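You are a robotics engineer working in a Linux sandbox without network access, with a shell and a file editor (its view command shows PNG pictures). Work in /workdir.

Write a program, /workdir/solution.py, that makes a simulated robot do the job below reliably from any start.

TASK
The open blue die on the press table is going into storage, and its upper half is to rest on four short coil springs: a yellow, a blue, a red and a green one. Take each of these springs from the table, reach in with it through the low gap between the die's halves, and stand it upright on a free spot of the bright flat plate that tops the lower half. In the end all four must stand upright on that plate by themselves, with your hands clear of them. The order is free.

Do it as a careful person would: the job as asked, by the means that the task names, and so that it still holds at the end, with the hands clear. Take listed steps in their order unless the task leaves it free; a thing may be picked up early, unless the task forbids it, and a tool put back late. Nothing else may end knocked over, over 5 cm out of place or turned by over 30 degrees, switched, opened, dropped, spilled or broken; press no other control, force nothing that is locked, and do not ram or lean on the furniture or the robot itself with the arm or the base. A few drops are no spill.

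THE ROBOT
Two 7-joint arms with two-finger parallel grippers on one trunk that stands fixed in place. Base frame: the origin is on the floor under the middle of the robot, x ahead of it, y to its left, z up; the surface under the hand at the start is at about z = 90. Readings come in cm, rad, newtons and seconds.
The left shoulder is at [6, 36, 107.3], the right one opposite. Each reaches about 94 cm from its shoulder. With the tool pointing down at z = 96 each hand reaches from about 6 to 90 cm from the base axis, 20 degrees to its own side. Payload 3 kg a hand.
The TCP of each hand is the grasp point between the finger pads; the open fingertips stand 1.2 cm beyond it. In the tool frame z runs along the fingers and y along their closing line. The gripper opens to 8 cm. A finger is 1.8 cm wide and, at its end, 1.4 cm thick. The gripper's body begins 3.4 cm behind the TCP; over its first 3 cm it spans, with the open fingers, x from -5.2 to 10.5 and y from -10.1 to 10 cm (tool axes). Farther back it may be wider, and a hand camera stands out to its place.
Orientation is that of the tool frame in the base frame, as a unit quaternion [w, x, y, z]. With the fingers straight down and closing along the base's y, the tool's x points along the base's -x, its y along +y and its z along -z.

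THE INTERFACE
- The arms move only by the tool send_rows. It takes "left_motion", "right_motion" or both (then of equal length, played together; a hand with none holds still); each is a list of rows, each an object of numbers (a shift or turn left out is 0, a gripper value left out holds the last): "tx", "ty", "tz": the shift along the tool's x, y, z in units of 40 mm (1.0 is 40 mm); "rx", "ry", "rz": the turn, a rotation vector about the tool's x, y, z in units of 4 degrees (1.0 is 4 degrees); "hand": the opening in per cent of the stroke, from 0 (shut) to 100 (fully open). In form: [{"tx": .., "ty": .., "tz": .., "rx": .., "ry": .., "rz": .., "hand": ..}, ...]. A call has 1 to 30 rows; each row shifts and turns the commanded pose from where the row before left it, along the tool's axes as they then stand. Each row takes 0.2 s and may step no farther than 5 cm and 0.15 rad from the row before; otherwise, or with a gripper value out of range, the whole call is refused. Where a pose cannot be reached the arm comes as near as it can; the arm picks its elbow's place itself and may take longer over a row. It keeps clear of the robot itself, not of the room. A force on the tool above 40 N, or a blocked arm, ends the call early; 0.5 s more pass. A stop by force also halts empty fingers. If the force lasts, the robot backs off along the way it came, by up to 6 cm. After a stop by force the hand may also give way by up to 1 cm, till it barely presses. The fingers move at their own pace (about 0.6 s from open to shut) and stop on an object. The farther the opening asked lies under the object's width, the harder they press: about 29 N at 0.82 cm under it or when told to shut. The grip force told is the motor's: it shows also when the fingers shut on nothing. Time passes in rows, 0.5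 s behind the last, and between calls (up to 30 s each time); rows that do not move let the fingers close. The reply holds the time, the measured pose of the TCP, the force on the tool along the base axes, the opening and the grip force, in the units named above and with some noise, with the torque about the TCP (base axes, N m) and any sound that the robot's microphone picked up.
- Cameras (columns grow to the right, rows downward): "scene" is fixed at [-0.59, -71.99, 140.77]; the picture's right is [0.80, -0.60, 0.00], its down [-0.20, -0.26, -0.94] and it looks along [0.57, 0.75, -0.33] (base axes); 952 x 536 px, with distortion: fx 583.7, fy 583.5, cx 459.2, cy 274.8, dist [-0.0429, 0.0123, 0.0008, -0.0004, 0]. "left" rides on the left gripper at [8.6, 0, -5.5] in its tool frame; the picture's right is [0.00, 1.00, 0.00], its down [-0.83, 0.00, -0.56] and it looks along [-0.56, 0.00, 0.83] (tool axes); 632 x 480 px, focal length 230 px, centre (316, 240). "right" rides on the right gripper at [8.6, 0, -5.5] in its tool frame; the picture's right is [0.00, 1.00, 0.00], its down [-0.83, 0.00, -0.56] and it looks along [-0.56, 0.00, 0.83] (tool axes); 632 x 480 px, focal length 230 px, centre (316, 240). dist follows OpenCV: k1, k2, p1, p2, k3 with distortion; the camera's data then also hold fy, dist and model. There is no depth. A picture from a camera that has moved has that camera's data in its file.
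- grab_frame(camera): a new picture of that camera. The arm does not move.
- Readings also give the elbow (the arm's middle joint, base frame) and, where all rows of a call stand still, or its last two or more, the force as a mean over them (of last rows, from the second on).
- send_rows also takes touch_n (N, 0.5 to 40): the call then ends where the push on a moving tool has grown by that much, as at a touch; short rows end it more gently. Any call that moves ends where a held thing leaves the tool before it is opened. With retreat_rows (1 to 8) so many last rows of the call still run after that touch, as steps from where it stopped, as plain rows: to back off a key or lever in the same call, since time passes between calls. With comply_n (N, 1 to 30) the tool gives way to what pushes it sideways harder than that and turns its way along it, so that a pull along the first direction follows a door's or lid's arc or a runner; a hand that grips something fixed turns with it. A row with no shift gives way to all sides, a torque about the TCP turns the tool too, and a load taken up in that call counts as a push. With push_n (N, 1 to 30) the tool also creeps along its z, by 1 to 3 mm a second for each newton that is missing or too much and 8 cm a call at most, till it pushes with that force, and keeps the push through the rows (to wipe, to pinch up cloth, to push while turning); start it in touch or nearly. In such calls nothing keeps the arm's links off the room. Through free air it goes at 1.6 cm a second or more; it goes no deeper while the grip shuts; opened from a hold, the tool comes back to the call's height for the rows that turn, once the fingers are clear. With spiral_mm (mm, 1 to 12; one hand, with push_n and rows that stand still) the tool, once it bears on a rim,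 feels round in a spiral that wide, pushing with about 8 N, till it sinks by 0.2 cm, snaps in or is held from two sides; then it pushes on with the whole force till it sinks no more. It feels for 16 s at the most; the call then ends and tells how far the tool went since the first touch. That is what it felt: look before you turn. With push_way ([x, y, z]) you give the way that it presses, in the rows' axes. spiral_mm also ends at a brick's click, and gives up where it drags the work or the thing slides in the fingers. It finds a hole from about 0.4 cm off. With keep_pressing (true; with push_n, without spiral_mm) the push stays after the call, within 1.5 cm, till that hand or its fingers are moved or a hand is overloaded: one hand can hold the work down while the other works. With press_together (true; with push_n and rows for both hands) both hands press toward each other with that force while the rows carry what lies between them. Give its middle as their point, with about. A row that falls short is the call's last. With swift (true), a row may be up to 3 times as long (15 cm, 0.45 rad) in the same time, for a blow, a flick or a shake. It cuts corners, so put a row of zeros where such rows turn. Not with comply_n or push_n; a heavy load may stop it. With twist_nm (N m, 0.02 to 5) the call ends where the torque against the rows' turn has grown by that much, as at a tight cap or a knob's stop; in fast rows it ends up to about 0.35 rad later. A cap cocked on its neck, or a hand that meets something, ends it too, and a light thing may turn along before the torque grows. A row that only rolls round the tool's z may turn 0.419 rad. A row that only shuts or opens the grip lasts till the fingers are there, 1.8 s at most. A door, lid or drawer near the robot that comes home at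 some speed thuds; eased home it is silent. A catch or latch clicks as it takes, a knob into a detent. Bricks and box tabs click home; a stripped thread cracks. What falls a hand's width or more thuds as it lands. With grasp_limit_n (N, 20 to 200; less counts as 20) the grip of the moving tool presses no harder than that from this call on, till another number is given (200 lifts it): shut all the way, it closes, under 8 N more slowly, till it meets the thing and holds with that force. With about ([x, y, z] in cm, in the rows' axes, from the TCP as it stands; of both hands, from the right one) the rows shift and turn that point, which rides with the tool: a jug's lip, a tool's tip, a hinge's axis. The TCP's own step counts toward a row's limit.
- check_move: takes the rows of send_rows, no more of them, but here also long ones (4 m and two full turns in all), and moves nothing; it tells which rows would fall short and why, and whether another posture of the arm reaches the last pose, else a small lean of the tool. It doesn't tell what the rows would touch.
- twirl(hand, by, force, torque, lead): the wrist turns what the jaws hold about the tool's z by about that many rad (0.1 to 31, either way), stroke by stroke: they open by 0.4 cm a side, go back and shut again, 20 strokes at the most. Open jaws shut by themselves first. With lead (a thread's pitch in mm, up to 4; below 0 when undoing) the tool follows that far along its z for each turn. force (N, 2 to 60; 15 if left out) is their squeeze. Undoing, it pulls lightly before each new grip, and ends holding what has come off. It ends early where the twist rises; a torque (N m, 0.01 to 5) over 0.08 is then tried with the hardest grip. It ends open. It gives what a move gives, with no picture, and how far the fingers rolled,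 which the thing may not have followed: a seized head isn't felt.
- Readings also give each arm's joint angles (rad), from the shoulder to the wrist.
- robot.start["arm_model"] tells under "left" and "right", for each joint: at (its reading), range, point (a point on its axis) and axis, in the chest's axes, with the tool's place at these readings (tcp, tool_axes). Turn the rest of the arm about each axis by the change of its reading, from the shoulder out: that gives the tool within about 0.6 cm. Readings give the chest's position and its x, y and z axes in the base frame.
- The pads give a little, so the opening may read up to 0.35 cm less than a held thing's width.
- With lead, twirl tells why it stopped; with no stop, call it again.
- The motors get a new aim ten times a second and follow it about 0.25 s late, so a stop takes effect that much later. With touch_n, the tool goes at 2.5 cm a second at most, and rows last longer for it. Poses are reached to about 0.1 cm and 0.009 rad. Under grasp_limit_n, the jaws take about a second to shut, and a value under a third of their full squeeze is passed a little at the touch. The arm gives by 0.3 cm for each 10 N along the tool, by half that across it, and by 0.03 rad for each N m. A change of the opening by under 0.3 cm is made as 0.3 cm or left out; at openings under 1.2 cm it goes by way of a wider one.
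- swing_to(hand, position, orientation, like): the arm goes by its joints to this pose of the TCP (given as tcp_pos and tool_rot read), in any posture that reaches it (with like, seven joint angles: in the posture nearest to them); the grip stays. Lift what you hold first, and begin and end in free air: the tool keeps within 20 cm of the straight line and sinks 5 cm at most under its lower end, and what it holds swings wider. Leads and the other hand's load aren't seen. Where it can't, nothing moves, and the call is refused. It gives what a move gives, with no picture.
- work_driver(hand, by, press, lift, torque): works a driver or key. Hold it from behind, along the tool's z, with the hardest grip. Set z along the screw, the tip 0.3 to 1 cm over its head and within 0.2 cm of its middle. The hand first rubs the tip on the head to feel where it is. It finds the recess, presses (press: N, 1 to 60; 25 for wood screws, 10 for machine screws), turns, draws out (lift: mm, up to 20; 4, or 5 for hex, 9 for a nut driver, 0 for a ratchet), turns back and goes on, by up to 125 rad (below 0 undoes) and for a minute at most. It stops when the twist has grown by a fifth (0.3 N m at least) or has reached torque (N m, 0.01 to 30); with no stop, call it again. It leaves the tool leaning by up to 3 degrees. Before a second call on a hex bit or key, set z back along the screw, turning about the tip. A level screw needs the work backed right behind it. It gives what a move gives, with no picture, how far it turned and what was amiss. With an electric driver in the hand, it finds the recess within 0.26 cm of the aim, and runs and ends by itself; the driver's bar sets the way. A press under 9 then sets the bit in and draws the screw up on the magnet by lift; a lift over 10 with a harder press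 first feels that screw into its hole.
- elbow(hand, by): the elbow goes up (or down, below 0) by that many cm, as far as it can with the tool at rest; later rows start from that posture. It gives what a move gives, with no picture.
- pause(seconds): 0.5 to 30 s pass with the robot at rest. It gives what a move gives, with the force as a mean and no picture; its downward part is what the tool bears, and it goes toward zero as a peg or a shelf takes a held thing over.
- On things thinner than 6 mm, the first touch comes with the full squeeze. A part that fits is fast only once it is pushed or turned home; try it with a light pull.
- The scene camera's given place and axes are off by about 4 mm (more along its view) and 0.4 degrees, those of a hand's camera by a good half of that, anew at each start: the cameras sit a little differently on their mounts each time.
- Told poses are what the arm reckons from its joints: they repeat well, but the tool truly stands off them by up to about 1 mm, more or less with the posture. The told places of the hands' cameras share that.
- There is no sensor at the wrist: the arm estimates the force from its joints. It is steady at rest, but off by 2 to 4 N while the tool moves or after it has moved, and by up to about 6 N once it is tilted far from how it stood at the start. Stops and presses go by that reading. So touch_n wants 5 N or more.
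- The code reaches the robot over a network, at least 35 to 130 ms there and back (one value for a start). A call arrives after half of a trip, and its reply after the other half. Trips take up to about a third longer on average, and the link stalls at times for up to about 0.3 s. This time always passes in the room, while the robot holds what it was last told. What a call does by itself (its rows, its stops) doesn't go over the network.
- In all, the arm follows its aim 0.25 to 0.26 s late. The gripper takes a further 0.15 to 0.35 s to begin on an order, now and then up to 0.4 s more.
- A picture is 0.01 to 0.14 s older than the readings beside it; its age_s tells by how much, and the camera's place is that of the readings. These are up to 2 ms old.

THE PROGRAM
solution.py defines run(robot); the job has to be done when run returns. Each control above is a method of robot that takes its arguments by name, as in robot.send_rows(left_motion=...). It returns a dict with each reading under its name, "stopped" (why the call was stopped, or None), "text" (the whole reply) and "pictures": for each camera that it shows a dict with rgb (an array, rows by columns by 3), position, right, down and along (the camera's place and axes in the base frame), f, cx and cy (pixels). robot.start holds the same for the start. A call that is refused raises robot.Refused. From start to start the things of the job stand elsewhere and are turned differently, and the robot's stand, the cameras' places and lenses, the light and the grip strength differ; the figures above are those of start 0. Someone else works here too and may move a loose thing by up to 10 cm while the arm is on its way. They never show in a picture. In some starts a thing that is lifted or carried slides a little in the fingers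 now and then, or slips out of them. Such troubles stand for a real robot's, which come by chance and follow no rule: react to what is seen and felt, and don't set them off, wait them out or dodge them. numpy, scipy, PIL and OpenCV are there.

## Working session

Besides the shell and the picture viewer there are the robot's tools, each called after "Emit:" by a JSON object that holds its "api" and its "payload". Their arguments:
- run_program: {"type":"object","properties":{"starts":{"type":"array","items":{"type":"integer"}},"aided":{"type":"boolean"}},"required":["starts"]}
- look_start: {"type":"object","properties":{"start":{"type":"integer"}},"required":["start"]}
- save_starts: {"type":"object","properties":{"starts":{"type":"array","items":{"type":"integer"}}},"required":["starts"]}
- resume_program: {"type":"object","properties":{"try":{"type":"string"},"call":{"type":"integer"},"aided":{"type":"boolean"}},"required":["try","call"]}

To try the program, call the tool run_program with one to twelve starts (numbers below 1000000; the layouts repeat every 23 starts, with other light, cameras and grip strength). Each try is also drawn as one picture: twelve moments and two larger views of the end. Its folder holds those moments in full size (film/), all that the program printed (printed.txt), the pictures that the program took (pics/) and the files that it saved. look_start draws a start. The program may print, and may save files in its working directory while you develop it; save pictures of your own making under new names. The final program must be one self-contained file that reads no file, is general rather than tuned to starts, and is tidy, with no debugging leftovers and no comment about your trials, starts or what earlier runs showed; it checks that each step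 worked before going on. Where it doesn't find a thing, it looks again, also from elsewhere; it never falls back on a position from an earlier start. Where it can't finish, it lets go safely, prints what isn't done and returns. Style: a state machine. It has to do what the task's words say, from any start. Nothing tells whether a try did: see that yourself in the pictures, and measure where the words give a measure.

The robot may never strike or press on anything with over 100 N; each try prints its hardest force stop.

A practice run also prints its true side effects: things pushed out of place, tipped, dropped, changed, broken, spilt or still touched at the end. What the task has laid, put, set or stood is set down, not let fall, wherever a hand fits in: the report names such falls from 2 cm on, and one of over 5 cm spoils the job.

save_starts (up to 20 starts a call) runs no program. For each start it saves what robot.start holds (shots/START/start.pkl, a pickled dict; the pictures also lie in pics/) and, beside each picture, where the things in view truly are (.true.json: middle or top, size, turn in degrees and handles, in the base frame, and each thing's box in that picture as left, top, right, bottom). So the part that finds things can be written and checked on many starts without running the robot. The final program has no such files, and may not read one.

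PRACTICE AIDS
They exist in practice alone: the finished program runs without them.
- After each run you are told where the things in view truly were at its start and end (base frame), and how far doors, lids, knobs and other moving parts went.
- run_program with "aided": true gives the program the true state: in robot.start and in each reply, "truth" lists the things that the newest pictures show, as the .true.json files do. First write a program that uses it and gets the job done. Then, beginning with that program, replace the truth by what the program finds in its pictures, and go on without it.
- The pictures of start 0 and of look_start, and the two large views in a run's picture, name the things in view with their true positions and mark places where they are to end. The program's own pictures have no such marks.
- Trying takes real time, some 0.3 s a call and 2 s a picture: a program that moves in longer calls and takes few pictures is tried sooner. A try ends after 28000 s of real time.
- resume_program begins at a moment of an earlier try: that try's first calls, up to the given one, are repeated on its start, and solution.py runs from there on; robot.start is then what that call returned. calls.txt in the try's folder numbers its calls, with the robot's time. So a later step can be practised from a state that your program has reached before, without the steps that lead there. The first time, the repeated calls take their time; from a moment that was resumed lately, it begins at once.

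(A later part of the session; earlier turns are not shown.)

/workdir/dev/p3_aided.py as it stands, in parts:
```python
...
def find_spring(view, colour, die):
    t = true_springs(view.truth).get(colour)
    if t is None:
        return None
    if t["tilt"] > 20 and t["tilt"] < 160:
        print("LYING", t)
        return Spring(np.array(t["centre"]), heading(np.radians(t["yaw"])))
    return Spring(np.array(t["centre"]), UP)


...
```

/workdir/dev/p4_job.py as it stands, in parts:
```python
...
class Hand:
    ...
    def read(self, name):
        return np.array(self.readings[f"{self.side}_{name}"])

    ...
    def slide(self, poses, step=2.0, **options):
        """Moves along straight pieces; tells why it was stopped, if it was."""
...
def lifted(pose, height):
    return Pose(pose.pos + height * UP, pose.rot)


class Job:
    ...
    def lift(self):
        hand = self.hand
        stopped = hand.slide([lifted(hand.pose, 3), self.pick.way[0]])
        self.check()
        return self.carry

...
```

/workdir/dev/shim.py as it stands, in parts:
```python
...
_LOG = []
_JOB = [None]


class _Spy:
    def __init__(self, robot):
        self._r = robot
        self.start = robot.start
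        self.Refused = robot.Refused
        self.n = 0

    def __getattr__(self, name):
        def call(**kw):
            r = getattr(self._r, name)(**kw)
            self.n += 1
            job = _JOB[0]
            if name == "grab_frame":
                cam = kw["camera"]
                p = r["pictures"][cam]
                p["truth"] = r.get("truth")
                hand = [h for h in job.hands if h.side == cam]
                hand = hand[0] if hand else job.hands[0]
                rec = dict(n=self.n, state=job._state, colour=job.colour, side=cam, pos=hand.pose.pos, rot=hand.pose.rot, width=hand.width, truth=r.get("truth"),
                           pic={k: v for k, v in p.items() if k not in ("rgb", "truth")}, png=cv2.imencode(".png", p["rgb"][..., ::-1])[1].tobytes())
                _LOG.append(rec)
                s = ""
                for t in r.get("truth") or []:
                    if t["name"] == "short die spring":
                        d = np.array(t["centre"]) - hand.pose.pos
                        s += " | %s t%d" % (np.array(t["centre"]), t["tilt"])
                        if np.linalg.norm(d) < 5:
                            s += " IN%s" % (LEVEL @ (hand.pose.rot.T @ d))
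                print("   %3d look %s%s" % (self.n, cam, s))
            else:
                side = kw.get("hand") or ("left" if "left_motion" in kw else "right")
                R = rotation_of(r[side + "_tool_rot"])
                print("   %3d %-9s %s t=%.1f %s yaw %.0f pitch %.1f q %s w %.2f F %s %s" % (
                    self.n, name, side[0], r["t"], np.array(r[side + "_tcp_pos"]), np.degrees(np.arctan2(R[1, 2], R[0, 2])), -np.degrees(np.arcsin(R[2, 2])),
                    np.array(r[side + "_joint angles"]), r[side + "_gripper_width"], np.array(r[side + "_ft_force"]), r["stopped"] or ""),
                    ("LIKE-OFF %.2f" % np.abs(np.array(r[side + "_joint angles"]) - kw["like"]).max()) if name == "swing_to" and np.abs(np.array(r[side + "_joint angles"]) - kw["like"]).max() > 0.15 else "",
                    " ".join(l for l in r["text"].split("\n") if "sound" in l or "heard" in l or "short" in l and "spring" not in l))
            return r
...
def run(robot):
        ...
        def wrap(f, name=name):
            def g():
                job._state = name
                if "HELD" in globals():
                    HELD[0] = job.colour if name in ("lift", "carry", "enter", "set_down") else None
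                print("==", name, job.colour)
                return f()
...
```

```bash
cd /workdir; grep -v LYING runs/005_start0/printed.txt | cut -c1-250
```

```text
== start None
     1 send_rows r t=3.8 [ 24.9  -57.81 135.23] yaw 63 pitch 89.7 q [ 0.3  -0.94 -0.49  1.94 -0.44  2.04 -0.21] w 8.00 F [ 0.8  1.6 -0.7]   
     2 send_rows r t=5.0 [ 24.92 -57.82 135.18] yaw -124 pitch 89.6 q [ 0.3  -0.94 -0.49  1.94 -0.44  2.04 -0.21] w 6.01 F [ 0.8  0.2 -0.6]   
     3 send_rows l t=9.1 [ 24.99  57.87 135.11] yaw -90 pitch 89.9 q [ 0.15 -0.88 -0.45  1.95 -0.38  1.99 -0.31] w 8.00 F [-0.2 -1.1  0.6]   
     4 send_rows l t=10.2 [ 25.01  57.86 135.1 ] yaw -135 pitch 89.8 q [ 0.15 -0.88 -0.45  1.95 -0.38  1.99 -0.31] w 6.01 F [-0.2 -1.1  0.9]   
== choose None
== approach red
     5 swing_to  l t=15.2 [ 28.57  -4.38 139.82] yaw 45 pitch 6.0 q [-0.3  -0.25  1.64  1.62 -1.16  2.09 -0.73] w 6.01 F [-0.6  2.5  0.2]   
     6 swing_to  l t=17.6 [ 37.89 -11.01 107.73] yaw 0 pitch 29.7 q [-0.3   0.73  1.74  2.27 -1.78  1.61 -1.07] w 6.01 F [ 1.8  1.4 -1.6]   
     7 look left | [43.9 21.8 93.2] t0 | [ 44.3 -29.2  93.2] t0 | [42.7  7.5 93.2] t0 | [ 44.3 -11.   93.2] t0
     8 send_rows l t=19.9 [ 37.82 -11.03  96.62] yaw -0 pitch 30.1 q [-0.11  0.78  1.44  2.31 -1.91  1.57 -0.89] w 6.01 F [ 2.8  0.  -0.5]   
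     9 look left | [43.9 21.8 93.2] t0 | [ 44.3 -29.2  93.2] t0 | [42.7  7.5 93.2] t0 | [ 44.3 -11.   93.2] t0
    10 send_rows l t=21.5 [ 43.86 -10.98  93.22] yaw -0 pitch 30.1 q [-0.1   0.85  1.3   2.23 -2.05  1.5  -0.91] w 6.01 F [ 2.   2.5 -0.6]   
    11 look left | [43.9 21.8 93.2] t0 | [ 44.3 -29.2  93.2] t0 | [42.7  7.5 93.2] t0 | [ 44.3 -11.   93.2] t0 IN[ 0.44 -0.02 -0.02]
== grip red
    12 send_rows l t=23.3 [ 43.89 -10.96  93.22] yaw -0 pitch 30.1 q [-0.1   0.85  1.3   2.23 -2.04  1.5  -0.91] w 3.83 F [ 1.8  2.1 -0.7]   
    13 look left | [43.9 21.8 93.2] t0 | [ 44.3 -29.2  93.2] t0 | [42.7  7.5 93.2] t0 | [ 44.3 -10.9  93.2] t0 IN[ 0.41  0.06 -0.02]
== lift red
    14 send_rows l t=25.8 [ 38.04 -10.96 107.7 ] yaw 0 pitch 30.0 q [-0.32  0.7   1.73  2.27 -1.76  1.58 -1.07] w 3.83 F [ 1.9  1.8 -2.2]   
    15 look left | [43.9 21.8 93.2] t0 | [ 44.3 -29.2  93.2] t0 | [42.7  7.5 93.2] t0 | [ 38.4 -11.  107.7] t0 IN[ 0.36 -0.04 -0.  ]
== carry red
    16 swing_to  l t=28.2 [ 52.96  -1.59 118.47] yaw 10 pitch 30.0 q [-0.66  0.78  1.89  2.12 -1.78  1.58 -1.35] w 3.83 F [ 2.   0.8 -1.5]   
    17 look left | [43.9 21.8 93.2] t0 | [ 44.3 -29.2  93.2] t0 | [42.7  7.5 93.2] t0 | [ 53.4  -1.5 118.4] t0 IN[ 0.45  0.01 -0.07]
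== enter red
    18 send_rows l t=35.4 [ 67.06   1.04 116.96] yaw 10 pitch 30.0 q [-0.56  0.87  1.63  1.86 -1.94  1.39 -1.51] w 3.83 F [ 0.4  2.6 -3.4]   
    19 look left | [43.9 21.8 93.2] t0 | [ 44.3 -29.2  93.2] t0 | [42.7  7.5 93.2] t0 | [ 67.5   1.1 117. ] t0 IN[ 0.44 -0.02  0.04]
    20 send_rows l t=41.0 [ 78.21   2.93 115.08] yaw 10 pitch 30.0 q [-0.4   0.99  1.44  1.54 -2.03  1.24 -1.66] w 3.83 F [ 1.2  1.5 -2.2]   
    21 look left | [43.9 21.8 93.2] t0 | [ 44.3 -29.2  93.2] t0 | [42.7  7.5 93.2] t0 | [ 78.6   3.  115.1] t0 IN[0.4  0.   0.02]
== set_down red
    22 send_rows l t=44.0 [ 78.3    2.94 114.17] yaw 10 pitch 30.1 q [-0.4   1.01  1.44  1.54 -2.05  1.24 -1.65] w 3.83 F [ 1.   1.3 -0.3] stopped in row 11 (left hand): the force on the tool changed by as much as was asked; the commanded pose now li
    23 look left | [43.9 21.8 93.2] t0 | [ 44.3 -29.2  93.2] t0 | [42.7  7.5 93.2] t0 | [ 78.7   3.  114.2] t0 IN[ 0.4  -0.01  0.03]
    24 send_rows l t=45.3 [ 78.3    2.94 114.17] yaw 10 pitch 30.1 q [-0.4   1.01  1.44  1.54 -2.05  1.24 -1.65] w 6.04 F [ 0.6  1.1 -0.4]   
    25 send_rows l t=49.3 [ 53.02  -1.48 118.33] yaw 10 pitch 29.6 q [-0.68  0.76  1.89  2.13 -1.77  1.55 -1.35] w 6.04 F [ 2.3  2.3 -1.6]   
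    26 look left | [43.9 21.8 93.2] t0 | [ 44.3 -29.2  93.2] t0 | [42.7  7.5 93.2] t0 | [ 78.7   3.  114.2] t0
== choose red
== approach green
    27 swing_to  l t=52.3 [ 38.23 -27.04 107.67] yaw -20 pitch 29.8 q [ 0.1   0.93  1.48  1.91 -2.05  1.41 -1.34] w 6.04 F [ 2.8  2.1 -1.1]   
    28 look left | [43.9 21.8 93.2] t0 | [ 44.3 -29.2  93.2] t0 | [42.7  7.5 93.2] t0 | [ 78.7   3.  114.2] t0
    29 send_rows l t=54.6 [ 38.26 -26.96  96.69] yaw -20 pitch 30.0 q [ 0.18  1.02  1.3   1.94 -2.19  1.39 -1.2 ] w 6.04 F [ 1.8  0.5 -0.1]   
    30 look left | [43.9 21.8 93.2] t0 | [ 44.3 -29.2  93.2] t0 | [42.7  7.5 93.2] t0 | [ 78.7   3.  114.2] t0
    31 send_rows l t=56.4 [ 44.   -29.06  93.19] yaw -20 pitch 30.3 q [ 0.23  1.13  1.21  1.76 -2.27  1.29 -1.26] w 6.04 F [ 1.8  0.5 -0.4]   
    32 look left | [43.9 21.8 93.2] t0 | [ 44.3 -29.2  93.2] t0 IN[ 0.33 -0.03  0.01] | [42.7  7.5 93.2] t0 | [ 78.7   3.  114.2] t0
== grip green
    33 send_rows l t=58.2 [ 44.   -29.06  93.22] yaw -20 pitch 30.2 q [ 0.23  1.13  1.21  1.76 -2.28  1.29 -1.26] w 3.83 F [ 3.7  0.6 -1.5]   
    34 look left | [43.9 21.8 93.2] t0 | [ 44.3 -29.1  93.2] t0 IN[ 0.3   0.07 -0.02] | [42.7  7.5 93.2] t0 | [ 78.7   3.  114.2] t0
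== lift green
    35 send_rows l t=60.4 [ 38.94 -27.21 106.28] yaw -20 pitch 30.1 q [ 0.11  0.94  1.44  1.9  -2.06  1.4  -1.33] w 2.83 F [ 3.9  0.5 -1. ] stopped in row 9 (left hand): the held thing left the tool; the commanded pose is now the measured one  
    36 look left | [43.9 21.8 93.2] t0 | [ 40.7 -27.8  93.3] t0 | [42.7  7.5 93.2] t0 | [ 78.7   3.  114.2] t0
Trouble: lost the spring
== survey green
    37 swing_to  l t=62.6 [ 35.09  -3.89 121.91] yaw 0 pitch 30.3 q [-0.67  0.83  2.26  2.33 -1.61  1.76 -1.3 ] w 0.00 F [1.7 1.1 0.2]   
    38 send_rows l t=64.0 [ 35.11  -3.9  121.9 ] yaw 0 pitch 30.3 q [-0.67  0.83  2.25  2.33 -1.61  1.76 -1.3 ] w 6.02 F [1.6 0.6 0.8]   
    39 look left | [43.9 21.8 93.2] t0 | [ 40.7 -27.8  93.2] t0 | [42.7  7.5 93.2] t0 | [ 78.7   3.  114.2] t0
== choose green
== approach green
    40 swing_to  l t=66.9 [ 35.1  -24.61 107.74] yaw -30 pitch 30.2 q [-0.06  0.82  1.53  2.08 -2.02  1.21 -1.35] w 6.02 F [ 4.4  0.9 -0.7]   
    41 look left | [43.9 21.8 93.2] t0 | [ 40.7 -27.8  93.2] t0 | [42.7  7.5 93.2] t0 | [ 78.7   3.  114.2] t0
    42 send_rows l t=69.2 [ 35.17 -24.72  96.64] yaw -30 pitch 29.6 q [ 0.07  0.91  1.31  2.1  -2.23  1.21 -1.18] w 6.02 F [ 3.7  0.3 -0.2]   
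    43 look left | [43.9 21.8 93.2] t0 | [ 40.7 -27.8  93.2] t0 | [42.7  7.5 93.2] t0 | [ 78.7   3.  114.2] t0
    44 send_rows l t=70.8 [ 40.44 -27.6   93.22] yaw -30 pitch 30.5 q [ 0.15  1.02  1.19  1.92 -2.3   1.13 -1.23] w 6.02 F [ 1.9  0.6 -0.9]   
    45 look left | [43.9 21.8 93.2] t0 | [ 40.7 -27.8  93.2] t0 IN[ 0.33 -0.04 -0.02] | [42.7  7.5 93.2] t0 | [ 78.7   3.  114.2] t0
== grip green
    46 send_rows l t=72.6 [ 40.47 -27.57  93.24] yaw -30 pitch 30.4 q [ 0.15  1.02  1.19  1.92 -2.3   1.13 -1.23] w 3.60 F [ 2.2  0.9 -1.2]   
    47 look left | [43.9 21.8 93.2] t0 | [ 40.8 -27.7  93.2] t0 IN[ 0.35  0.05 -0.04] | [42.7  7.5 93.2] t0 | [ 78.7   3.  114.2] t0
== lift green
    48 send_rows l t=75.1 [ 35.02 -24.57 107.65] yaw -30 pitch 29.8 q [-0.06  0.8   1.52  2.08 -2.02  1.2  -1.34] w 3.60 F [ 3.5  0.1 -2.5]   
    49 look left | [43.9 21.8 93.2] t0 | [ 35.3 -24.7 107.6] t0 IN[ 0.31  0.03 -0.05] | [42.7  7.5 93.2] t0 | [ 78.7   3.  114.2] t0
== carry green
    50 swing_to  l t=77.3 [ 53.06   4.14 118.49] yaw 15 pitch 30.1 q [-0.79  0.9   2.    2.23 -1.82  1.7  -1.35] w 3.59 F [ 0.5  1.1 -1.6]   
    51 look left | [43.9 21.8 93.2] t0 | [ 53.4   4.2 118.4] t0 IN[ 0.34 -0.03 -0.09] | [42.7  7.5 93.2] t0 | [ 78.7   3.  114.2] t0
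== enter green
    52 send_rows l t=83.7 [ 66.92   7.8  117.05] yaw 15 pitch 29.9 q [-0.74  0.95  1.75  1.98 -1.99  1.5  -1.51] w 3.59 F [ 0.8  1.9 -3.2]   
    53 look left | [43.9 21.8 93.2] t0 | [ 67.3   7.9 117. ] t0 IN[ 0.39 -0.   -0.05] | [42.7  7.5 93.2] t0 | [ 78.7   3.  114.2] t0
    54 send_rows l t=88.1 [ 74.64   9.93 115.01] yaw 15 pitch 29.9 q [-0.65  1.02  1.61  1.8  -2.08  1.38 -1.59] w 3.59 F [-0.2  1.2 -2.5]   
    55 look left | [43.9 21.8 93.2] t0 | [ 75.   10.1 115. ] t0 IN[ 0.39  0.07 -0.01] | [42.7  7.5 93.2] t0 | [ 78.7   3.  114.2] t0
== set_down green
    56 send_rows l t=90.9 [ 74.74   9.96 114.22] yaw 15 pitch 30.4 q [-0.65  1.02  1.6   1.8  -2.08  1.37 -1.58] w 3.59 F [2.4 1.4 0.2] stopped in row 11 (left hand): the force on the tool changed by as much as was asked; the commanded pose now lies 
    57 look left | [43.9 21.8 93.2] t0 | [ 75.1  10.1 114.2] t0 IN[ 0.38  0.04 -0.02] | [42.7  7.5 93.2] t0 | [ 78.7   3.  114.2] t0
    58 send_rows l t=92.1 [ 74.73   9.96 114.22] yaw 15 pitch 30.4 q [-0.65  1.02  1.6   1.8  -2.08  1.37 -1.58] w 5.99 F [2.2 1.6 0.2]   
    59 send_rows l t=95.7 [ 53.06   4.13 118.45] yaw 15 pitch 29.4 q [-0.8   0.87  1.99  2.23 -1.81  1.68 -1.33] w 5.99 F [2.1 1.7 0.1]   
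    60 look left | [43.9 21.8 93.2] t0 | [ 75.1  10.1 114.2] t0 | [42.7  7.5 93.2] t0 | [ 78.7   3.  114.2] t0
== choose green
    61 swing_to  l t=98.9 [ 28.56  -4.43 139.75] yaw 45 pitch 6.0 q [-0.3  -0.37  1.55  1.63 -1.06  2.   -0.77] w 5.99 F [0.2 2.6 0.4]   
    62 swing_to  l t=102.8 [ 24.99  57.88 135.19] yaw 63 pitch 89.7 q [ 0.14 -0.88 -0.45  1.95 -0.38  1.99 -0.32] w 5.99 F [ 0.7 -0.5  0.1]   
== approach blue
    63 swing_to  r t=106.9 [ 28.6    4.42 139.84] yaw -45 pitch 5.7 q [-0.29 -0.37  1.54  1.63 -1.07  2.   -0.76] w 6.01 F [ 0.1  3.2 -0.8]   
    64 swing_to  r t=109.6 [ 36.25   7.47 107.71] yaw 0 pitch 29.9 q [-0.43  0.79  1.86  2.4  -1.78  1.66 -1.05] w 6.01 F [1.7 4.1 1.6]   
    65 look right | [43.9 21.8 93.2] t0 | [ 75.1  10.1 114.2] t0 | [42.7  7.5 93.2] t0 | [ 78.7   3.  114.2] t0
    66 send_rows r t=111.8 [36.28  7.55 96.72] yaw -0 pitch 30.0 q [-0.23  0.79  1.54  2.43 -1.9   1.61 -0.86] w 6.01 F [0.6 2.9 1.9]   
    67 look right | [43.9 21.8 93.2] t0 | [ 75.1  10.1 114.2] t0 | [42.7  7.5 93.2] t0 | [ 78.7   3.  114.2] t0
    68 send_rows r t=113.5 [42.37  7.5  93.16] yaw 0 pitch 30.1 q [-0.22  0.83  1.38  2.36 -2.05  1.51 -0.87] w 6.01 F [0.  1.9 1. ]   
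    69 look right | [43.9 21.8 93.2] t0 | [ 75.1  10.1 114.2] t0 | [42.7  7.5 93.2] t0 IN[0.33 0.   0.04] | [ 78.7   3.  114.2] t0
== grip blue
    70 send_rows r t=115.4 [42.39  7.49 93.15] yaw 0 pitch 30.1 q [-0.22  0.83  1.38  2.36 -2.05  1.51 -0.87] w 3.61 F [0.2 2.4 1. ]   
    71 look right | [43.9 21.8 93.2] t0 | [ 75.1  10.1 114.2] t0 | [42.7  7.4 93.2] t0 IN[ 0.31 -0.09  0.05] | [ 78.7   3.  114.2] t0
== lift blue
    72 send_rows r t=117.3 [ 38.6    7.48 103.3 ] yaw 0 pitch 30.0 q [-0.4   0.75  1.72  2.4  -1.84  1.57 -0.99] w 0.00 F [0.3 3.  1.9] stopped in row 7 (right hand): the held thing left the tool; the commanded pose is now the measured one  
    73 look right | [43.9 21.8 93.2] t0 | [ 75.1  10.1 114.2] t0 | [41.7  2.8 91.8] t90 | [ 78.7   3.  114.2] t0
Trouble: lost the spring
== survey blue
    74 swing_to  r t=119.1 [ 35.09   3.86 121.83] yaw 0 pitch 30.0 q [-0.67  0.83  2.26  2.33 -1.61  1.76 -1.3 ] w 0.00 F [1.2 3.2 1. ]   
    75 send_rows r t=120.4 [ 35.1    3.88 121.84] yaw 0 pitch 30.0 q [-0.67  0.83  2.26  2.33 -1.61  1.76 -1.3 ] w 6.02 F [1.2 3.3 0.9]   
    76 look right | [43.9 21.8 93.2] t0 | [ 75.1  10.1 114.2] t0 | [41.7  2.8 91.8] t90 | [ 78.7   3.  114.2] t0
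== choose blue
== approach yellow
    77 swing_to  r t=122.7 [ 37.56  20.7  107.74] yaw 10 pitch 29.8 q [-0.02  0.86  1.56  2.05 -1.94  1.57 -1.2 ] w 6.02 F [0.7 2.9 0.7]   
    78 look right | [43.9 21.8 93.2] t0 | [ 75.1  10.1 114.2] t0 | [41.7  2.8 91.8] t90 | [ 78.7   3.  114.2] t0
    79 send_rows r t=125.1 [37.54 20.73 96.68] yaw 10 pitch 29.9 q [ 0.1   0.94  1.35  2.09 -2.07  1.53 -1.05] w 6.02 F [0.6 4.6 0.7]   
    80 look right | [43.9 21.8 93.2] t0 | [ 75.1  10.1 114.2] t0 | [41.7  2.8 91.8] t90 | [ 78.7   3.  114.2] t0
    81 send_rows r t=126.7 [43.57 21.62 93.08] yaw 10 pitch 30.4 q [ 0.11  1.03  1.25  1.97 -2.18  1.45 -1.1 ] w 6.02 F [0.6 2.3 1.4]   
    82 look right | [43.9 21.8 93.2] t0 IN[0.36 0.12 0.12] | [ 75.1  10.1 114.2] t0 | [41.7  2.8 91.8] t90 | [ 78.7   3.  114.2] t0
== grip yellow
    83 send_rows r t=128.0 [43.57 21.62 93.12] yaw 10 pitch 30.4 q [ 0.11  1.03  1.25  1.97 -2.18  1.45 -1.1 ] w 3.73 F [1.4 2.1 2.3]   
    84 look right | [43.9 21.6 93.2] t0 IN[ 0.32 -0.08  0.08] | [ 75.1  10.1 114.2] t0 | [41.7  2.8 91.8] t90 | [ 78.7   3.  114.2] t0
== lift yellow
    85 send_rows r t=130.5 [ 37.57  20.64 107.76] yaw 10 pitch 30.1 q [-0.02  0.84  1.55  2.05 -1.92  1.55 -1.2 ] w 3.73 F [-0.6  4.2  0.2]   
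    86 look right | [ 37.9  20.7 107.9] t0 IN[0.34 0.   0.14] | [ 75.1  10.1 114.2] t0 | [41.7  2.8 91.8] t90 | [ 78.7   3.  114.2] t0
== carry yellow
    87 swing_to  r t=132.2 [ 53.     1.91 118.47] yaw -15 pitch 29.8 q [-0.53  0.91  1.88  2.08 -1.87  1.79 -1.33] w 3.73 F [-0.5  3.3 -1.7]   
    88 look right | [ 53.4   1.8 118.6] t1 IN[ 0.42 -0.    0.13] | [ 75.1  10.1 114.2] t0 | [41.7  2.8 91.8] t90 | [ 78.7   3.  114.2] t0
== enter yellow
    89 send_rows r t=138.7 [ 67.01  -1.8  116.9 ] yaw -15 pitch 29.8 q [-0.53  0.99  1.69  1.86 -2.03  1.57 -1.5 ] w 3.73 F [ 0.1  2.2 -1.5]   
    90 look right | [ 67.4  -1.9 117. ] t1 IN[0.4 0.  0.1] | [ 75.1  10.1 114.2] t0 | [41.7  2.8 91.8] t90 | [ 78.7   3.  114.2] t0
    91 send_rows r t=143.0 [ 74.66  -3.91 115.04] yaw -15 pitch 30.3 q [-0.46  1.07  1.59  1.67 -2.11  1.46 -1.59] w 3.73 F [ 0.6  2.2 -1.3]   
    92 look right | [ 75.   -4.1 115.1] t0 IN[ 0.38 -0.09  0.06] | [ 75.1  10.1 114.2] t0 | [41.7  2.8 91.8] t90 | [ 78.7   3.  114.2] t0
== set_down yellow
    93 send_rows r t=146.0 [ 74.75  -3.96 114.11] yaw -15 pitch 30.3 q [-0.47  1.07  1.57  1.68 -2.11  1.45 -1.58] w 3.73 F [1.  2.7 1.1] stopped in row 12 (right hand): the force on the tool changed by as much as was asked; the commanded pose now li
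    94 look right | [ 75.1  -4.1 114.2] t0 IN[ 0.37 -0.04  0.09] | [ 75.1  10.1 114.2] t0 | [41.7  2.8 91.8] t90 | [ 78.7   3.  114.2] t0
    95 send_rows r t=147.3 [ 74.75  -3.95 114.1 ] yaw -15 pitch 30.3 q [-0.47  1.07  1.57  1.68 -2.11  1.45 -1.58] w 6.03 F [0.3 2.7 1. ]   
    96 send_rows r t=150.9 [ 53.03   1.86 118.45] yaw -15 pitch 29.8 q [-0.54  0.89  1.87  2.08 -1.85  1.77 -1.33] w 6.03 F [ 0.8  1.  -0.8]   
    97 look right | [ 75.1  -4.1 114.2] t0 | [ 75.1  10.1 114.2] t0 | [41.7  2.8 91.8] t90 | [ 78.7   3.  114.2] t0
== choose yellow
== approach blue
    98 swing_to  r t=153.2 [ 44.94   4.13 109.21] yaw -158 pitch 60.1 q [-0.19  1.32  1.81  1.43 -0.86  2.12 -2.02] w 6.03 F [ 1.2  0.2 -0.7]   
    99 look right | [ 75.1  -4.1 114.2] t0 | [ 75.1  10.1 114.2] t0 | [41.7  2.8 91.8] t90 | [ 78.7   3.  114.2] t0
   100 send_rows r t=155.4 [44.96  4.1  98.22] yaw -158 pitch 60.0 q [-0.26  1.44  1.69  1.6  -0.97  1.96 -2.05] w 6.03 F [ 1.7  2.1 -1.7]   
   101 look right | [ 75.1  -4.1 114.2] t0 | [ 75.1  10.1 114.2] t0 | [41.7  2.8 91.8] t90 | [ 78.7   3.  114.2] t0
   102 send_rows r t=157.2 [42.67  3.33 94.69] yaw -158 pitch 60.3 q [-0.33  1.42  1.62  1.74 -0.95  1.84 -2.03] w 6.02 F [1.8 1.6 1.7] stopped in row 5 (right hand): the force on the tool passed its limit at 46 N (the readings are from after the sto
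Trouble: the right hand did not arrive (stopped in row 5 (right hand): the force on the tool passed its limit at 46 N (the readings are from after the stop); the commanded pose is now the measured one)
== survey blue
   103 swing_to  r t=159.0 [ 35.09   3.86 121.91] yaw -0 pitch 30.0 q [-0.67  0.82  2.26  2.33 -1.61  1.77 -1.3 ] w 6.03 F [0.5 3.3 1. ]   
   104 send_rows r t=159.8 [ 35.1    3.87 121.89] yaw -0 pitch 30.1 q [-0.67  0.82  2.25  2.33 -1.61  1.77 -1.3 ] w 6.03 F [0.4 3.2 1.1]   
   105 look right | [ 75.1  -4.1 114.2] t0 | [ 75.1  10.1 114.2] t0 | [41.3  2.7 91.8] t90 | [ 78.7   3.  114.2] t0
== choose blue
== approach blue
   106 swing_to  r t=162.1 [ 44.52   4.01 109.25] yaw -158 pitch 59.9 q [-0.2   1.31  1.81  1.45 -0.85  2.11 -2.02] w 6.03 F [0.7 1.3 0.2]   
   107 look right | [ 75.1  -4.1 114.2] t0 | [ 75.1  10.1 114.2] t0 | [41.3  2.7 91.8] t90 | [ 78.7   3.  114.2] t0
   108 send_rows r t=164.4 [44.53  4.   98.24] yaw -158 pitch 60.0 q [-0.27  1.44  1.69  1.62 -0.96  1.95 -2.04] w 6.03 F [ 0.8  0.3 -1.5]   
   109 look right | [ 75.1  -4.1 114.2] t0 | [ 75.1  10.1 114.2] t0 | [41.3  2.7 91.8] t90 | [ 78.7   3.  114.2] t0
   110 send_rows r t=166.1 [42.41  3.14 94.62] yaw -158 pitch 60.4 q [-0.34  1.42  1.62  1.76 -0.95  1.83 -2.03] w 6.03 F [1.5 1.  0.9] stopped in row 5 (right hand): the force on the tool passed its limit at 51 N (the readings are from after the sto
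Trouble: the right hand did not arrive (stopped in row 5 (right hand): the force on the tool passed its limit at 51 N (the readings are from after the stop); the commanded pose is now the measured one)
== survey blue
   111 swing_to  r t=168.0 [ 35.05   3.93 121.92] yaw 0 pitch 30.3 q [-0.67  0.83  2.26  2.33 -1.61  1.76 -1.3 ] w 6.03 F [1.9 3.6 0.6]   
   112 send_rows r t=168.7 [ 35.07   3.94 121.9 ] yaw 0 pitch 30.3 q [-0.67  0.83  2.26  2.33 -1.61  1.76 -1.3 ] w 6.03 F [1.8 3.6 0.7]   
   113 look right | [ 75.1  -4.1 114.2] t0 | [ 75.1  10.1 114.2] t0 | [40.9  2.6 91.8] t90 | [ 78.7   3.  114.2] t0
== choose blue
== approach blue
   114 swing_to  r t=171.1 [ 44.13   3.88 109.16] yaw -158 pitch 59.9 q [-0.21  1.31  1.81  1.47 -0.84  2.11 -2.01] w 6.03 F [ 0.9  1.2 -0.3]   
   115 look right | [ 75.1  -4.1 114.2] t0 | [ 75.1  10.1 114.2] t0 | [40.9  2.6 91.8] t90 | [ 78.7   3.  114.2] t0
   116 send_rows r t=173.3 [44.17  3.97 98.3 ] yaw -158 pitch 60.2 q [-0.27  1.44  1.7   1.63 -0.96  1.95 -2.03] w 6.03 F [0.6 1.8 0.3]   
   117 look right | [ 75.1  -4.1 114.2] t0 | [ 75.1  10.1 114.2] t0 | [40.9  2.6 91.8] t90 | [ 78.7   3.  114.2] t0
   118 send_rows r t=175.1 [41.87  3.05 94.71] yaw -157 pitch 60.3 q [-0.34  1.42  1.62  1.77 -0.95  1.84 -2.02] w 6.03 F [ 1.2  1.2 -2.1] stopped in row 5 (right hand): the force on the tool passed its limit at 59 N (the readings are from after the 
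Trouble: the right hand did not arrive (stopped in row 5 (right hand): the force on the tool passed its limit at 59 N (the readings are from after the stop); the commanded pose is now the measured one)
== survey blue
   119 swing_to  r t=176.9 [ 35.08   3.92 121.85] yaw -0 pitch 30.0 q [-0.67  0.82  2.25  2.33 -1.61  1.76 -1.29] w 6.03 F [-0.5  3.5  0.2]   
   120 send_rows r t=177.7 [ 35.09   3.93 121.85] yaw -0 pitch 30.1 q [-0.66  0.82  2.25  2.33 -1.61  1.76 -1.3 ] w 6.03 F [-0.5  3.7  0.1]   
   121 look right | [ 75.1  -4.1 114.2] t0 | [ 75.1  10.1 114.2] t0 | [40.4  2.4 91.8] t90 | [ 78.7   3.  114.2] t0
== choose blue
== approach blue
   122 swing_to  r t=180.0 [ 43.62   3.74 109.25] yaw -158 pitch 59.9 q [-0.22  1.32  1.82  1.49 -0.84  2.1  -2.  ] w 6.03 F [ 0.8  1.3 -1.2]   
   123 look right | [ 75.1  -4.1 114.2] t0 | [ 75.1  10.1 114.2] t0 | [40.4  2.4 91.8] t90 | [ 78.7   3.  114.2] t0
   124 send_rows r t=182.2 [43.65  3.66 98.19] yaw -158 pitch 60.0 q [-0.29  1.44  1.7   1.66 -0.95  1.94 -2.02] w 6.03 F [-0.2  0.6 -0.7]   
   125 look right | [ 75.1  -4.1 114.2] t0 | [ 75.1  10.1 114.2] t0 | [40.4  2.4 91.8] t90 | [ 78.7   3.  114.2] t0
   126 send_rows r t=184.0 [41.48  2.74 94.6 ] yaw -158 pitch 60.2 q [-0.35  1.42  1.62  1.79 -0.95  1.83 -2.01] w 6.03 F [ 1.   0.3 -2.4] stopped in row 5 (right hand): the force on the tool passed its limit at 54 N (the readings are from after the 
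Trouble: the right hand did not arrive (stopped in row 5 (right hand): the force on the tool passed its limit at 54 N (the readings are from after the stop); the commanded pose is now the measured one)
== survey blue
   127 swing_to  r t=185.8 [ 35.06   3.9  121.87] yaw 0 pitch 30.1 q [-0.67  0.83  2.26  2.33 -1.61  1.76 -1.3 ] w 6.03 F [ 0.1  2.4 -0.8]   
   128 send_rows r t=186.6 [ 35.07   3.9  121.87] yaw 0 pitch 30.1 q [-0.67  0.83  2.26  2.33 -1.61  1.76 -1.3 ] w 6.03 F [ 0.   2.8 -0.7]   
   129 look right | [ 75.1  -4.1 114.2] t0 | [ 75.1  10.1 114.2] t0 | [39.9  2.3 91.8] t90 | [ 78.7   3.  114.2] t0
== choose blue
== inspect blue
   130 look right | [ 75.1  -4.1 114.2] t0 | [ 75.1  10.1 114.2] t0 | [39.9  2.3 91.8] t90 | [ 78.7   3.  114.2] t0
Not done: ['blue']
```

View /workdir/runs/005_start0/film.png

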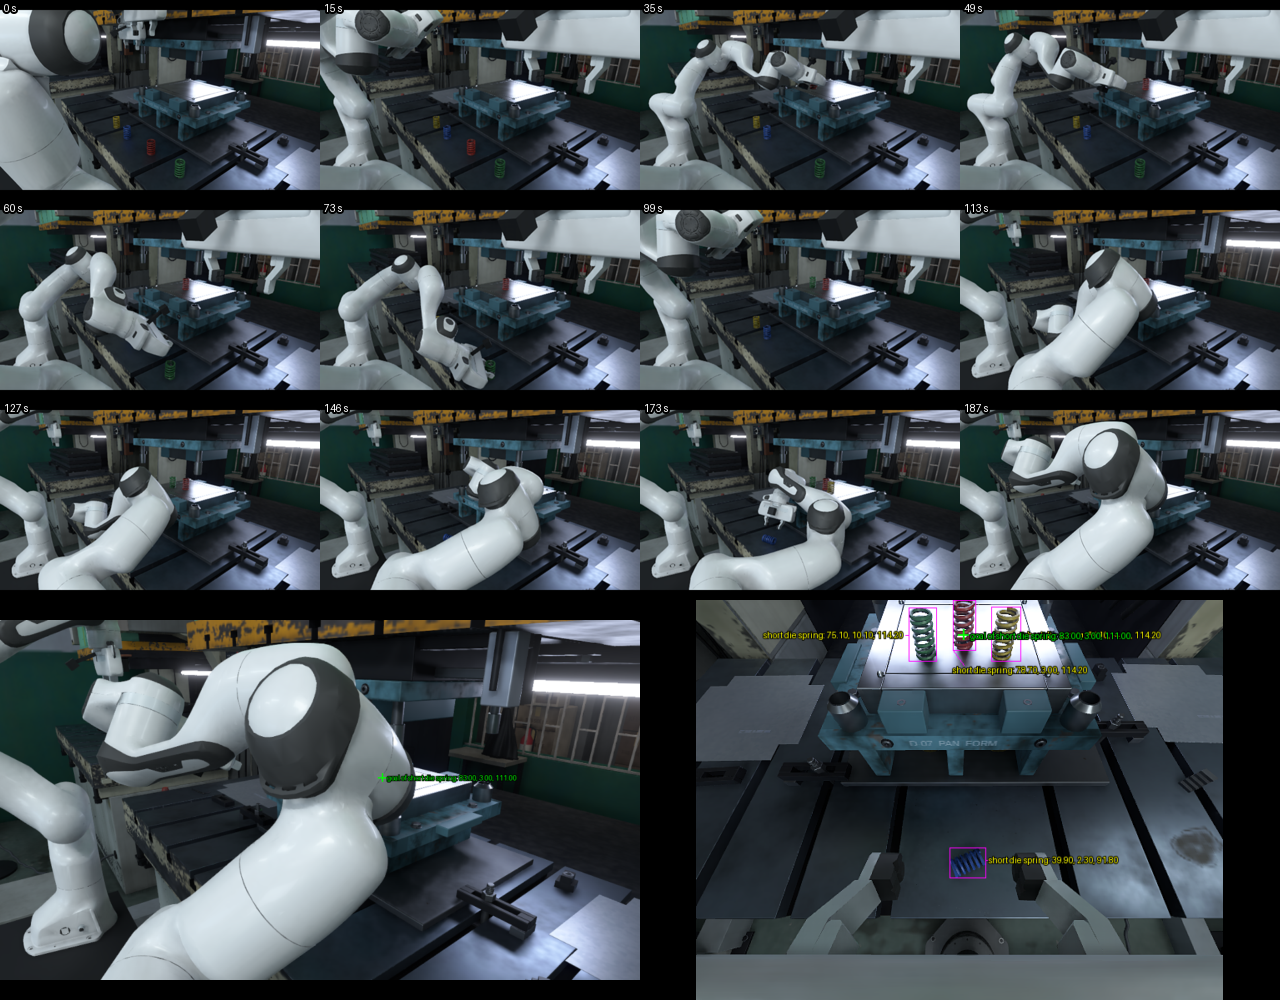

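```bash
cd /workdir; python3 - <<'E'
s=open('dev/p3_aided.py').read()
s=s.replace('''        print("LYING", t)
''','').replace('np.radians(t["yaw"])','np.radians(t["yaw"] + 90)')
open('dev/p3_aided.py','w').write(s)
s=open('dev/shim.py').read()
s=s.replace("_JOB = [None]\n",'''_JOB = [None]
_F = [None]


def _p(*a):
    if _F[0] is None:
        _F[0] = open("trace.txt", "w")
    _print(*a, file=_F[0], flush=True)


import builtins as _b
_print = _b.print


def print(*a):
    _p("##", *a)
    _print(*a)
''').replace('print("   %3d','_p("   %3d').replace('print("==",','_p("==",')
s=s.replace('''r["stopped"] or ""),''','''(r["stopped"] or "").split(";")[0].replace("the force on the tool changed by as much as was asked","TOUCH")),''')
open('dev/shim.py','w').write(s)
s=open('dev/p4_job.py').read()
s=s.replace("stopped = hand.slide([lifted(hand.pose, 3), self.pick.way[0]])","stopped = hand.slide([lifted(hand.pose, 14.5)])")
open('dev/p4_job.py','w').write(s)
E
cat dev/p1_model.py dev/p2_plan.py dev/p3_aided.py dev/p4_job.py dev/shim.py > solution.py; python3 -c "import solution"; ls runs/005_start0
```

```text
calls.txt
film
film.png
log.pkl
pics
printed.txt
solution.py
```

Emit:
{"api": "run_program", "payload": {"starts": [0,2,3,4,5,6,7,8,9,10,11,12], "aided": true}}

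```text
start 0: the program ran to its end; ended at 159 s after 99 calls; force stops 0; side effects: none; picture: runs/006_start0/film.png
truly, at the start (base frame, cm): short die spring middle [43.9, 21.8, 93.2], turned 24.0 degrees; die nest top [83.0, 3.0, 111.0], turned -90.0 degrees; short die spring middle [44.3, -29.2, 93.2], turned -148.0 degrees; short die spring middle [42.7, 7.5, 93.2], turned 71.0 degrees; short die spring middle [44.3, -11.0, 93.2], turned 127.0 degrees; die lifter pad middle [83.0, 3.0, 110.4], slid to -0.0 (shut 0.0, open 5.2)
truly, at the end (base frame, cm): short die spring middle [72.8, 3.0, 114.2], turned 22.0 degrees; die nest top [83.0, 3.0, 111.0], turned -90.0 degrees; short die spring middle [75.0, 10.0, 114.2], turned -112.0 degrees; short die spring middle [75.1, -4.0, 114.2], turned 53.0 degrees; short die spring middle [78.8, 3.0, 114.2], turned 122.0 degrees
truly, parts that move: die lifter pad slides from 0 (shut) to 52 (open) mm: -0 at the start, -0 to -0 on the way, -0 at the end
The red spring is not where it was.
Not done: []

start 2: the program ran to its end; ended at 376 s after 298 calls; force stops 0; side effects: spring tipped; picture: runs/006_start2/film.png
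truly, at the start (base frame, cm): short die spring middle [40.2, 29.3, 93.2], turned -87.0 degrees; die nest top [78.0, 3.0, 111.0], turned -90.0 degrees; short die spring middle [40.0, -25.4, 93.2], turned -150.0 degrees; short die spring middle [39.1, 12.0, 93.2], turned 121.0 degrees; short die spring middle [39.9, -10.0, 93.2], turned 103.0 degrees
truly, at the end (base frame, cm): 
truly, parts that move: die lifter pad slides from 0 (shut) to 52 (open) mm: -0 at the start, -0 to -0 on the way, -0 at the end
The red spring is not where it was.
Trouble: lost the spring
Trouble: missed the spring
Trouble: missed the spring
Trouble: missed the spring
Trouble: missed the spring
Trouble: missed the spring
Trouble: missed the spring
Trouble: missed the spring
Trouble: missed the spring
Trouble: missed the spring
Trouble: missed the spring
Trouble: missed the spring
Trouble: missed the spring
Trouble: missed the spring
Trouble: missed the spring
Not done: ['yellow', 'blue', 'red', 'green']

start 3: the program ran to its end; ended at 123 s after 83 calls; force stops 0; side effects: spring tipped; spring tipped; spring was dropped, not set down; short die spring was let fall 7 cm into its place; picture: runs/006_start3/film.png
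truly, at the start (base frame, cm): short die spring middle [38.3, 25.5, 93.2], turned 117.0 degrees; die nest top [78.0, -2.0, 111.0], turned -90.0 degrees; short die spring middle [37.8, -30.8, 93.2], turned -157.0 degrees; short die spring middle [39.5, 3.8, 93.2], turned -112.0 degrees; short die spring middle [38.2, -15.3, 93.2], turned 27.0 degrees
truly, at the end (base frame, cm): short die spring middle [42.2, -32.3, 91.8], turned -103.0 degrees; die nest top [78.0, -2.0, 111.0], turned -90.0 degrees; short die spring middle [33.2, -31.7, 91.8], turned -90.0 degrees; short die spring middle [73.6, -2.0, 114.2], turned -117.0 degrees; short die spring middle [70.1, -9.0, 114.2], turned 32.0 degrees; die lifter pad middle [78.0, -2.0, 110.4], slid to -0.0 (shut 0.0, open 5.2)
truly, parts that move: die lifter pad slides from 0 (shut) to 52 (open) mm: -0 at the start, -0 to -0 on the way, -0 at the end
The red spring is not where it was.
Trouble: lost the spring
Trouble: the left arm did not finish its swing
No hand can reach ['yellow', 'green']
Not done: ['yellow', 'green']

start 4: the program ran to its end; ended at 173 s after 108 calls; force stops 0; side effects: spring tipped; picture: runs/006_start4/film.png
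truly, at the start (base frame, cm): short die spring middle [39.0, 8.4, 93.2], turned -109.0 degrees; die nest top [78.0, 3.0, 111.0], turned -90.0 degrees; short die spring middle [39.0, -25.1, 93.2], turned -143.0 degrees; short die spring middle [39.5, -4.9, 93.2], turned 159.0 degrees; short die spring middle [38.3, -11.1, 93.2], turned -91.0 degrees
truly, at the end (base frame, cm): short die spring middle [73.7, 2.9, 114.2], turned -117.0 degrees; die nest top [78.0, 3.0, 111.0], turned -90.0 degrees; short die spring middle [67.7, 3.1, 114.2], turned -157.0 degrees; short die spring middle [70.2, -4.0, 114.2], turned -171.0 degrees; short die spring middle [70.0, 10.1, 114.2], turned -75.0 degrees; die lifter pad middle [78.0, 3.0, 110.4], slid to -0.0 (shut 0.0, open 5.2)
truly, parts that move: die lifter pad slides from 0 (shut) to 52 (open) mm: -0 at the start, -0 to -0 on the way, -0 at the end
Trouble: the left arm did not finish its swing
Not done: []

start 5: the program ran to its end; ended at 164 s after 99 calls; force stops 0; side effects: none; picture: runs/006_start5/film.png
truly, at the start (base frame, cm): short die spring middle [47.0, 28.2, 93.2], turned 118.0 degrees; die nest top [88.0, -2.0, 111.0], turned -90.0 degrees; short die spring middle [45.3, -27.9, 93.2], turned -121.0 degrees; short die spring middle [46.0, 5.7, 93.2], turned 151.0 degrees; short die spring middle [46.5, -10.7, 93.2], turned -66.0 degrees
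truly, at the end (base frame, cm): short die spring middle [80.1, 4.8, 114.2], turned 74.0 degrees; die nest top [88.0, -2.0, 111.0], turned -90.0 degrees; short die spring middle [77.5, -2.2, 114.2], turned -96.0 degrees; short die spring middle [80.0, -9.0, 114.2], turned 125.0 degrees; short die spring middle [83.6, -2.0, 114.2], turned -45.0 degrees
truly, parts that move: die lifter pad slides from 0 (shut) to 52 (open) mm: -0 at the start, -0 to -0 on the way, -0 at the end
The blue spring is not where it was.
Not done: []

start 6: the program ran to its end; ended at 164 s after 99 calls; force stops 0; side effects: none; picture: runs/006_start6/film.png
truly, at the start (base frame, cm): short die spring middle [44.3, 26.6, 93.2], turned -159.0 degrees; die nest top [83.0, 3.0, 111.0], turned -90.0 degrees; short die spring middle [46.5, -26.1, 93.2], turned -166.0 degrees; short die spring middle [45.3, 13.7, 93.2], turned -57.0 degrees; short die spring middle [45.9, -3.9, 93.2], turned -177.0 degrees
truly, at the end (base frame, cm): short die spring middle [72.5, 3.0, 114.2], turned -179.0 degrees; die nest top [83.0, 3.0, 111.0], turned -90.0 degrees; short die spring middle [75.0, 10.0, 114.2], turned -142.0 degrees; short die spring middle [75.3, -4.0, 114.2], turned -83.0 degrees; short die spring middle [78.6, 3.0, 114.2], turned -148.0 degrees
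truly, parts that move: die lifter pad slides from 0 (shut) to 52 (open) mm: -0 at the start, -0 to -0 on the way, -0 at the end
The red spring is not where it was.
Not done: []

start 7: the program ran to its end; ended at 152 s after 94 calls; force stops 0; side effects: none; picture: runs/006_start7/film.png
truly, at the start (base frame, cm): short die spring middle [36.1, 34.2, 93.2], turned 83.0 degrees; die nest top [78.0, 8.0, 111.0], turned -90.0 degrees; short die spring middle [38.0, -19.5, 93.2], turned 48.0 degrees; short die spring middle [36.5, 14.6, 93.2], turned -97.0 degrees; short die spring middle [36.9, -3.1, 93.2], turned -129.0 degrees
truly, at the end (base frame, cm): short die spring middle [67.7, 8.0, 114.2], turned 32.0 degrees; short die spring middle [70.1, 14.9, 114.2], turned 75.0 degrees; short die spring middle [70.1, 1.0, 114.2], turned -112.0 degrees; short die spring middle [73.6, 8.0, 114.2], turned -118.0 degrees; die lifter pad middle [78.0, 8.0, 110.4], slid to -0.0 (shut 0.0, open 5.2)
truly, parts that move: die lifter pad slides from 0 (shut) to 52 (open) mm: -0 at the start, -0 to -0 on the way, -0 at the end
Not done: []

start 8: the program ran to its end; ended at 143 s after 92 calls; force stops 0; side effects: spring tipped; picture: runs/006_start8/film.png
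truly, at the start (base frame, cm): short die spring middle [39.4, 26.0, 93.2], turned -48.0 degrees; die nest top [78.0, -2.0, 111.0], turned -90.0 degrees; short die spring middle [38.8, -16.9, 93.2], turned 150.0 degrees; short die spring middle [40.2, 5.9, 93.2], turned -5.0 degrees; short die spring middle [39.8, -10.1, 93.2], turned -98.0 degrees
truly, at the end (base frame, cm): short die spring middle [73.5, -2.1, 114.2], turned -65.0 degrees; die nest top [78.0, -2.0, 111.0], turned -90.0 degrees; short die spring middle [70.2, 5.1, 114.2], turned 173.0 degrees; short die spring middle [49.3, 4.3, 91.8], turned 5.0 degrees; short die spring middle [70.1, -9.0, 114.2], turned -78.0 degrees; die lifter pad middle [78.0, -2.0, 110.4], slid to -0.0 (shut 0.0, open 5.2)
truly, parts that move: die lifter pad slides from 0 (shut) to 52 (open) mm: -0 at the start, -0 to -0 on the way, -0 at the end
Trouble: the right arm did not finish its swing
The yellow spring is not where it was.
No hand can reach ['blue']
Not done: ['blue']

start 9: the program ran to its end; ended at 149 s after 94 calls; force stops 0; side effects: none; picture: runs/006_start9/film.png
truly, at the start (base frame, cm): short die spring middle [44.8, 30.4, 93.2], turned -159.0 degrees; die nest top [83.0, 8.0, 111.0], turned -90.0 degrees; short die spring middle [42.6, -7.4, 93.2], turned 28.0 degrees; short die spring middle [44.7, 15.3, 93.2], turned 39.0 degrees; short die spring middle [44.2, 0.2, 93.2], turned 172.0 degrees
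truly, at the end (base frame, cm): short die spring middle [72.7, 8.1, 114.2], turned 176.0 degrees; die nest top [83.0, 8.0, 111.0], turned -90.0 degrees; short die spring middle [78.6, 8.0, 114.2], turned 32.0 degrees; short die spring middle [75.1, 1.1, 114.2], turned 24.0 degrees; short die spring middle [75.2, 15.1, 114.2], turned -173.0 degrees
truly, parts that move: die lifter pad slides from 0 (shut) to 52 (open) mm: -0 at the start, -0 to -0 on the way, -0 at the end
Not done: []

start 10: the program ran to its end; ended at 151 s after 94 calls; force stops 0; side effects: none; picture: runs/006_start10/film.png
truly, at the start (base frame, cm): short die spring middle [41.9, 35.1, 93.2], turned 73.0 degrees; die nest top [83.0, 8.0, 111.0], turned -90.0 degrees; short die spring middle [41.5, -18.4, 93.2], turned -140.0 degrees; short die spring middle [43.0, 10.1, 93.2], turned 5.0 degrees; short die spring middle [42.6, -6.3, 93.2], turned -19.0 degrees
truly, at the end (base frame, cm): short die spring middle [72.5, 8.0, 114.2], turned 33.0 degrees; die nest top [83.0, 8.0, 111.0], turned -90.0 degrees; short die spring middle [75.0, 1.0, 114.2], turned -105.0 degrees; short die spring middle [75.0, 15.0, 114.2], turned -9.0 degrees; short die spring middle [78.7, 8.0, 114.2], turned 1.0 degrees
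truly, parts that move: die lifter pad slides from 0 (shut) to 52 (open) mm: -0 at the start, -0 to -0 on the way, -0 at the end
Not done: []

start 11: the program ran to its end; ended at 149 s after 94 calls; force stops 0; side effects: none; picture: runs/006_start11/film.png
truly, at the start (base frame, cm): short die spring middle [43.9, 26.6, 93.2], turned 14.0 degrees; die nest top [83.0, 8.0, 111.0], turned -90.0 degrees; short die spring middle [42.3, -21.8, 93.2], turned 80.0 degrees; short die spring middle [43.0, 11.9, 93.2], turned -161.0 degrees; short die spring middle [44.3, -5.7, 93.2], turned -23.0 degrees
truly, at the end (base frame, cm): short die spring middle [72.6, 8.0, 114.2], turned -6.0 degrees; die nest top [83.0, 8.0, 111.0], turned -90.0 degrees; short die spring middle [75.2, 15.0, 114.2], turned 106.0 degrees; short die spring middle [75.3, 1.0, 114.2], turned -172.0 degrees; short die spring middle [78.5, 8.0, 114.2], turned -12.0 degrees
truly, parts that move: die lifter pad slides from 0 (shut) to 52 (open) mm: -0 at the start, -0 to -0 on the way, -0 at the end
Not done: []

start 12: the program ran to its end; ended at 128 s after 79 calls; force stops 0; side effects: spring tipped; spring tipped; picture: runs/006_start12/film.png
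truly, at the start (base frame, cm): short die spring middle [43.4, 22.3, 93.2], turned 29.0 degrees; die nest top [83.0, 3.0, 111.0], turned -90.0 degrees; short die spring middle [41.9, -29.0, 93.2], turned -7.0 degrees; short die spring middle [42.9, 0.1, 93.2], turned 77.0 degrees; short die spring middle [42.2, -7.9, 93.2], turned 43.0 degrees
truly, at the end (base frame, cm): short die spring middle [47.8, 8.3, 91.8], turned -77.0 degrees; die nest top [83.0, 3.0, 111.0], turned -90.0 degrees; short die spring middle [75.1, 10.1, 114.2], turned 38.0 degrees; short die spring middle [53.2, 1.6, 91.8], turned -12.0 degrees; short die spring middle [78.6, 2.9, 114.2], turned 53.0 degrees
truly, parts that move: die lifter pad slides from 0 (shut) to 52 (open) mm: -0 at the start, -0 to -0 on the way, -0 at the end
Trouble: the right arm did not finish its swing
Trouble: the right arm did not finish its swing
No hand can reach ['yellow', 'blue']
Not done: ['yellow', 'blue']
```

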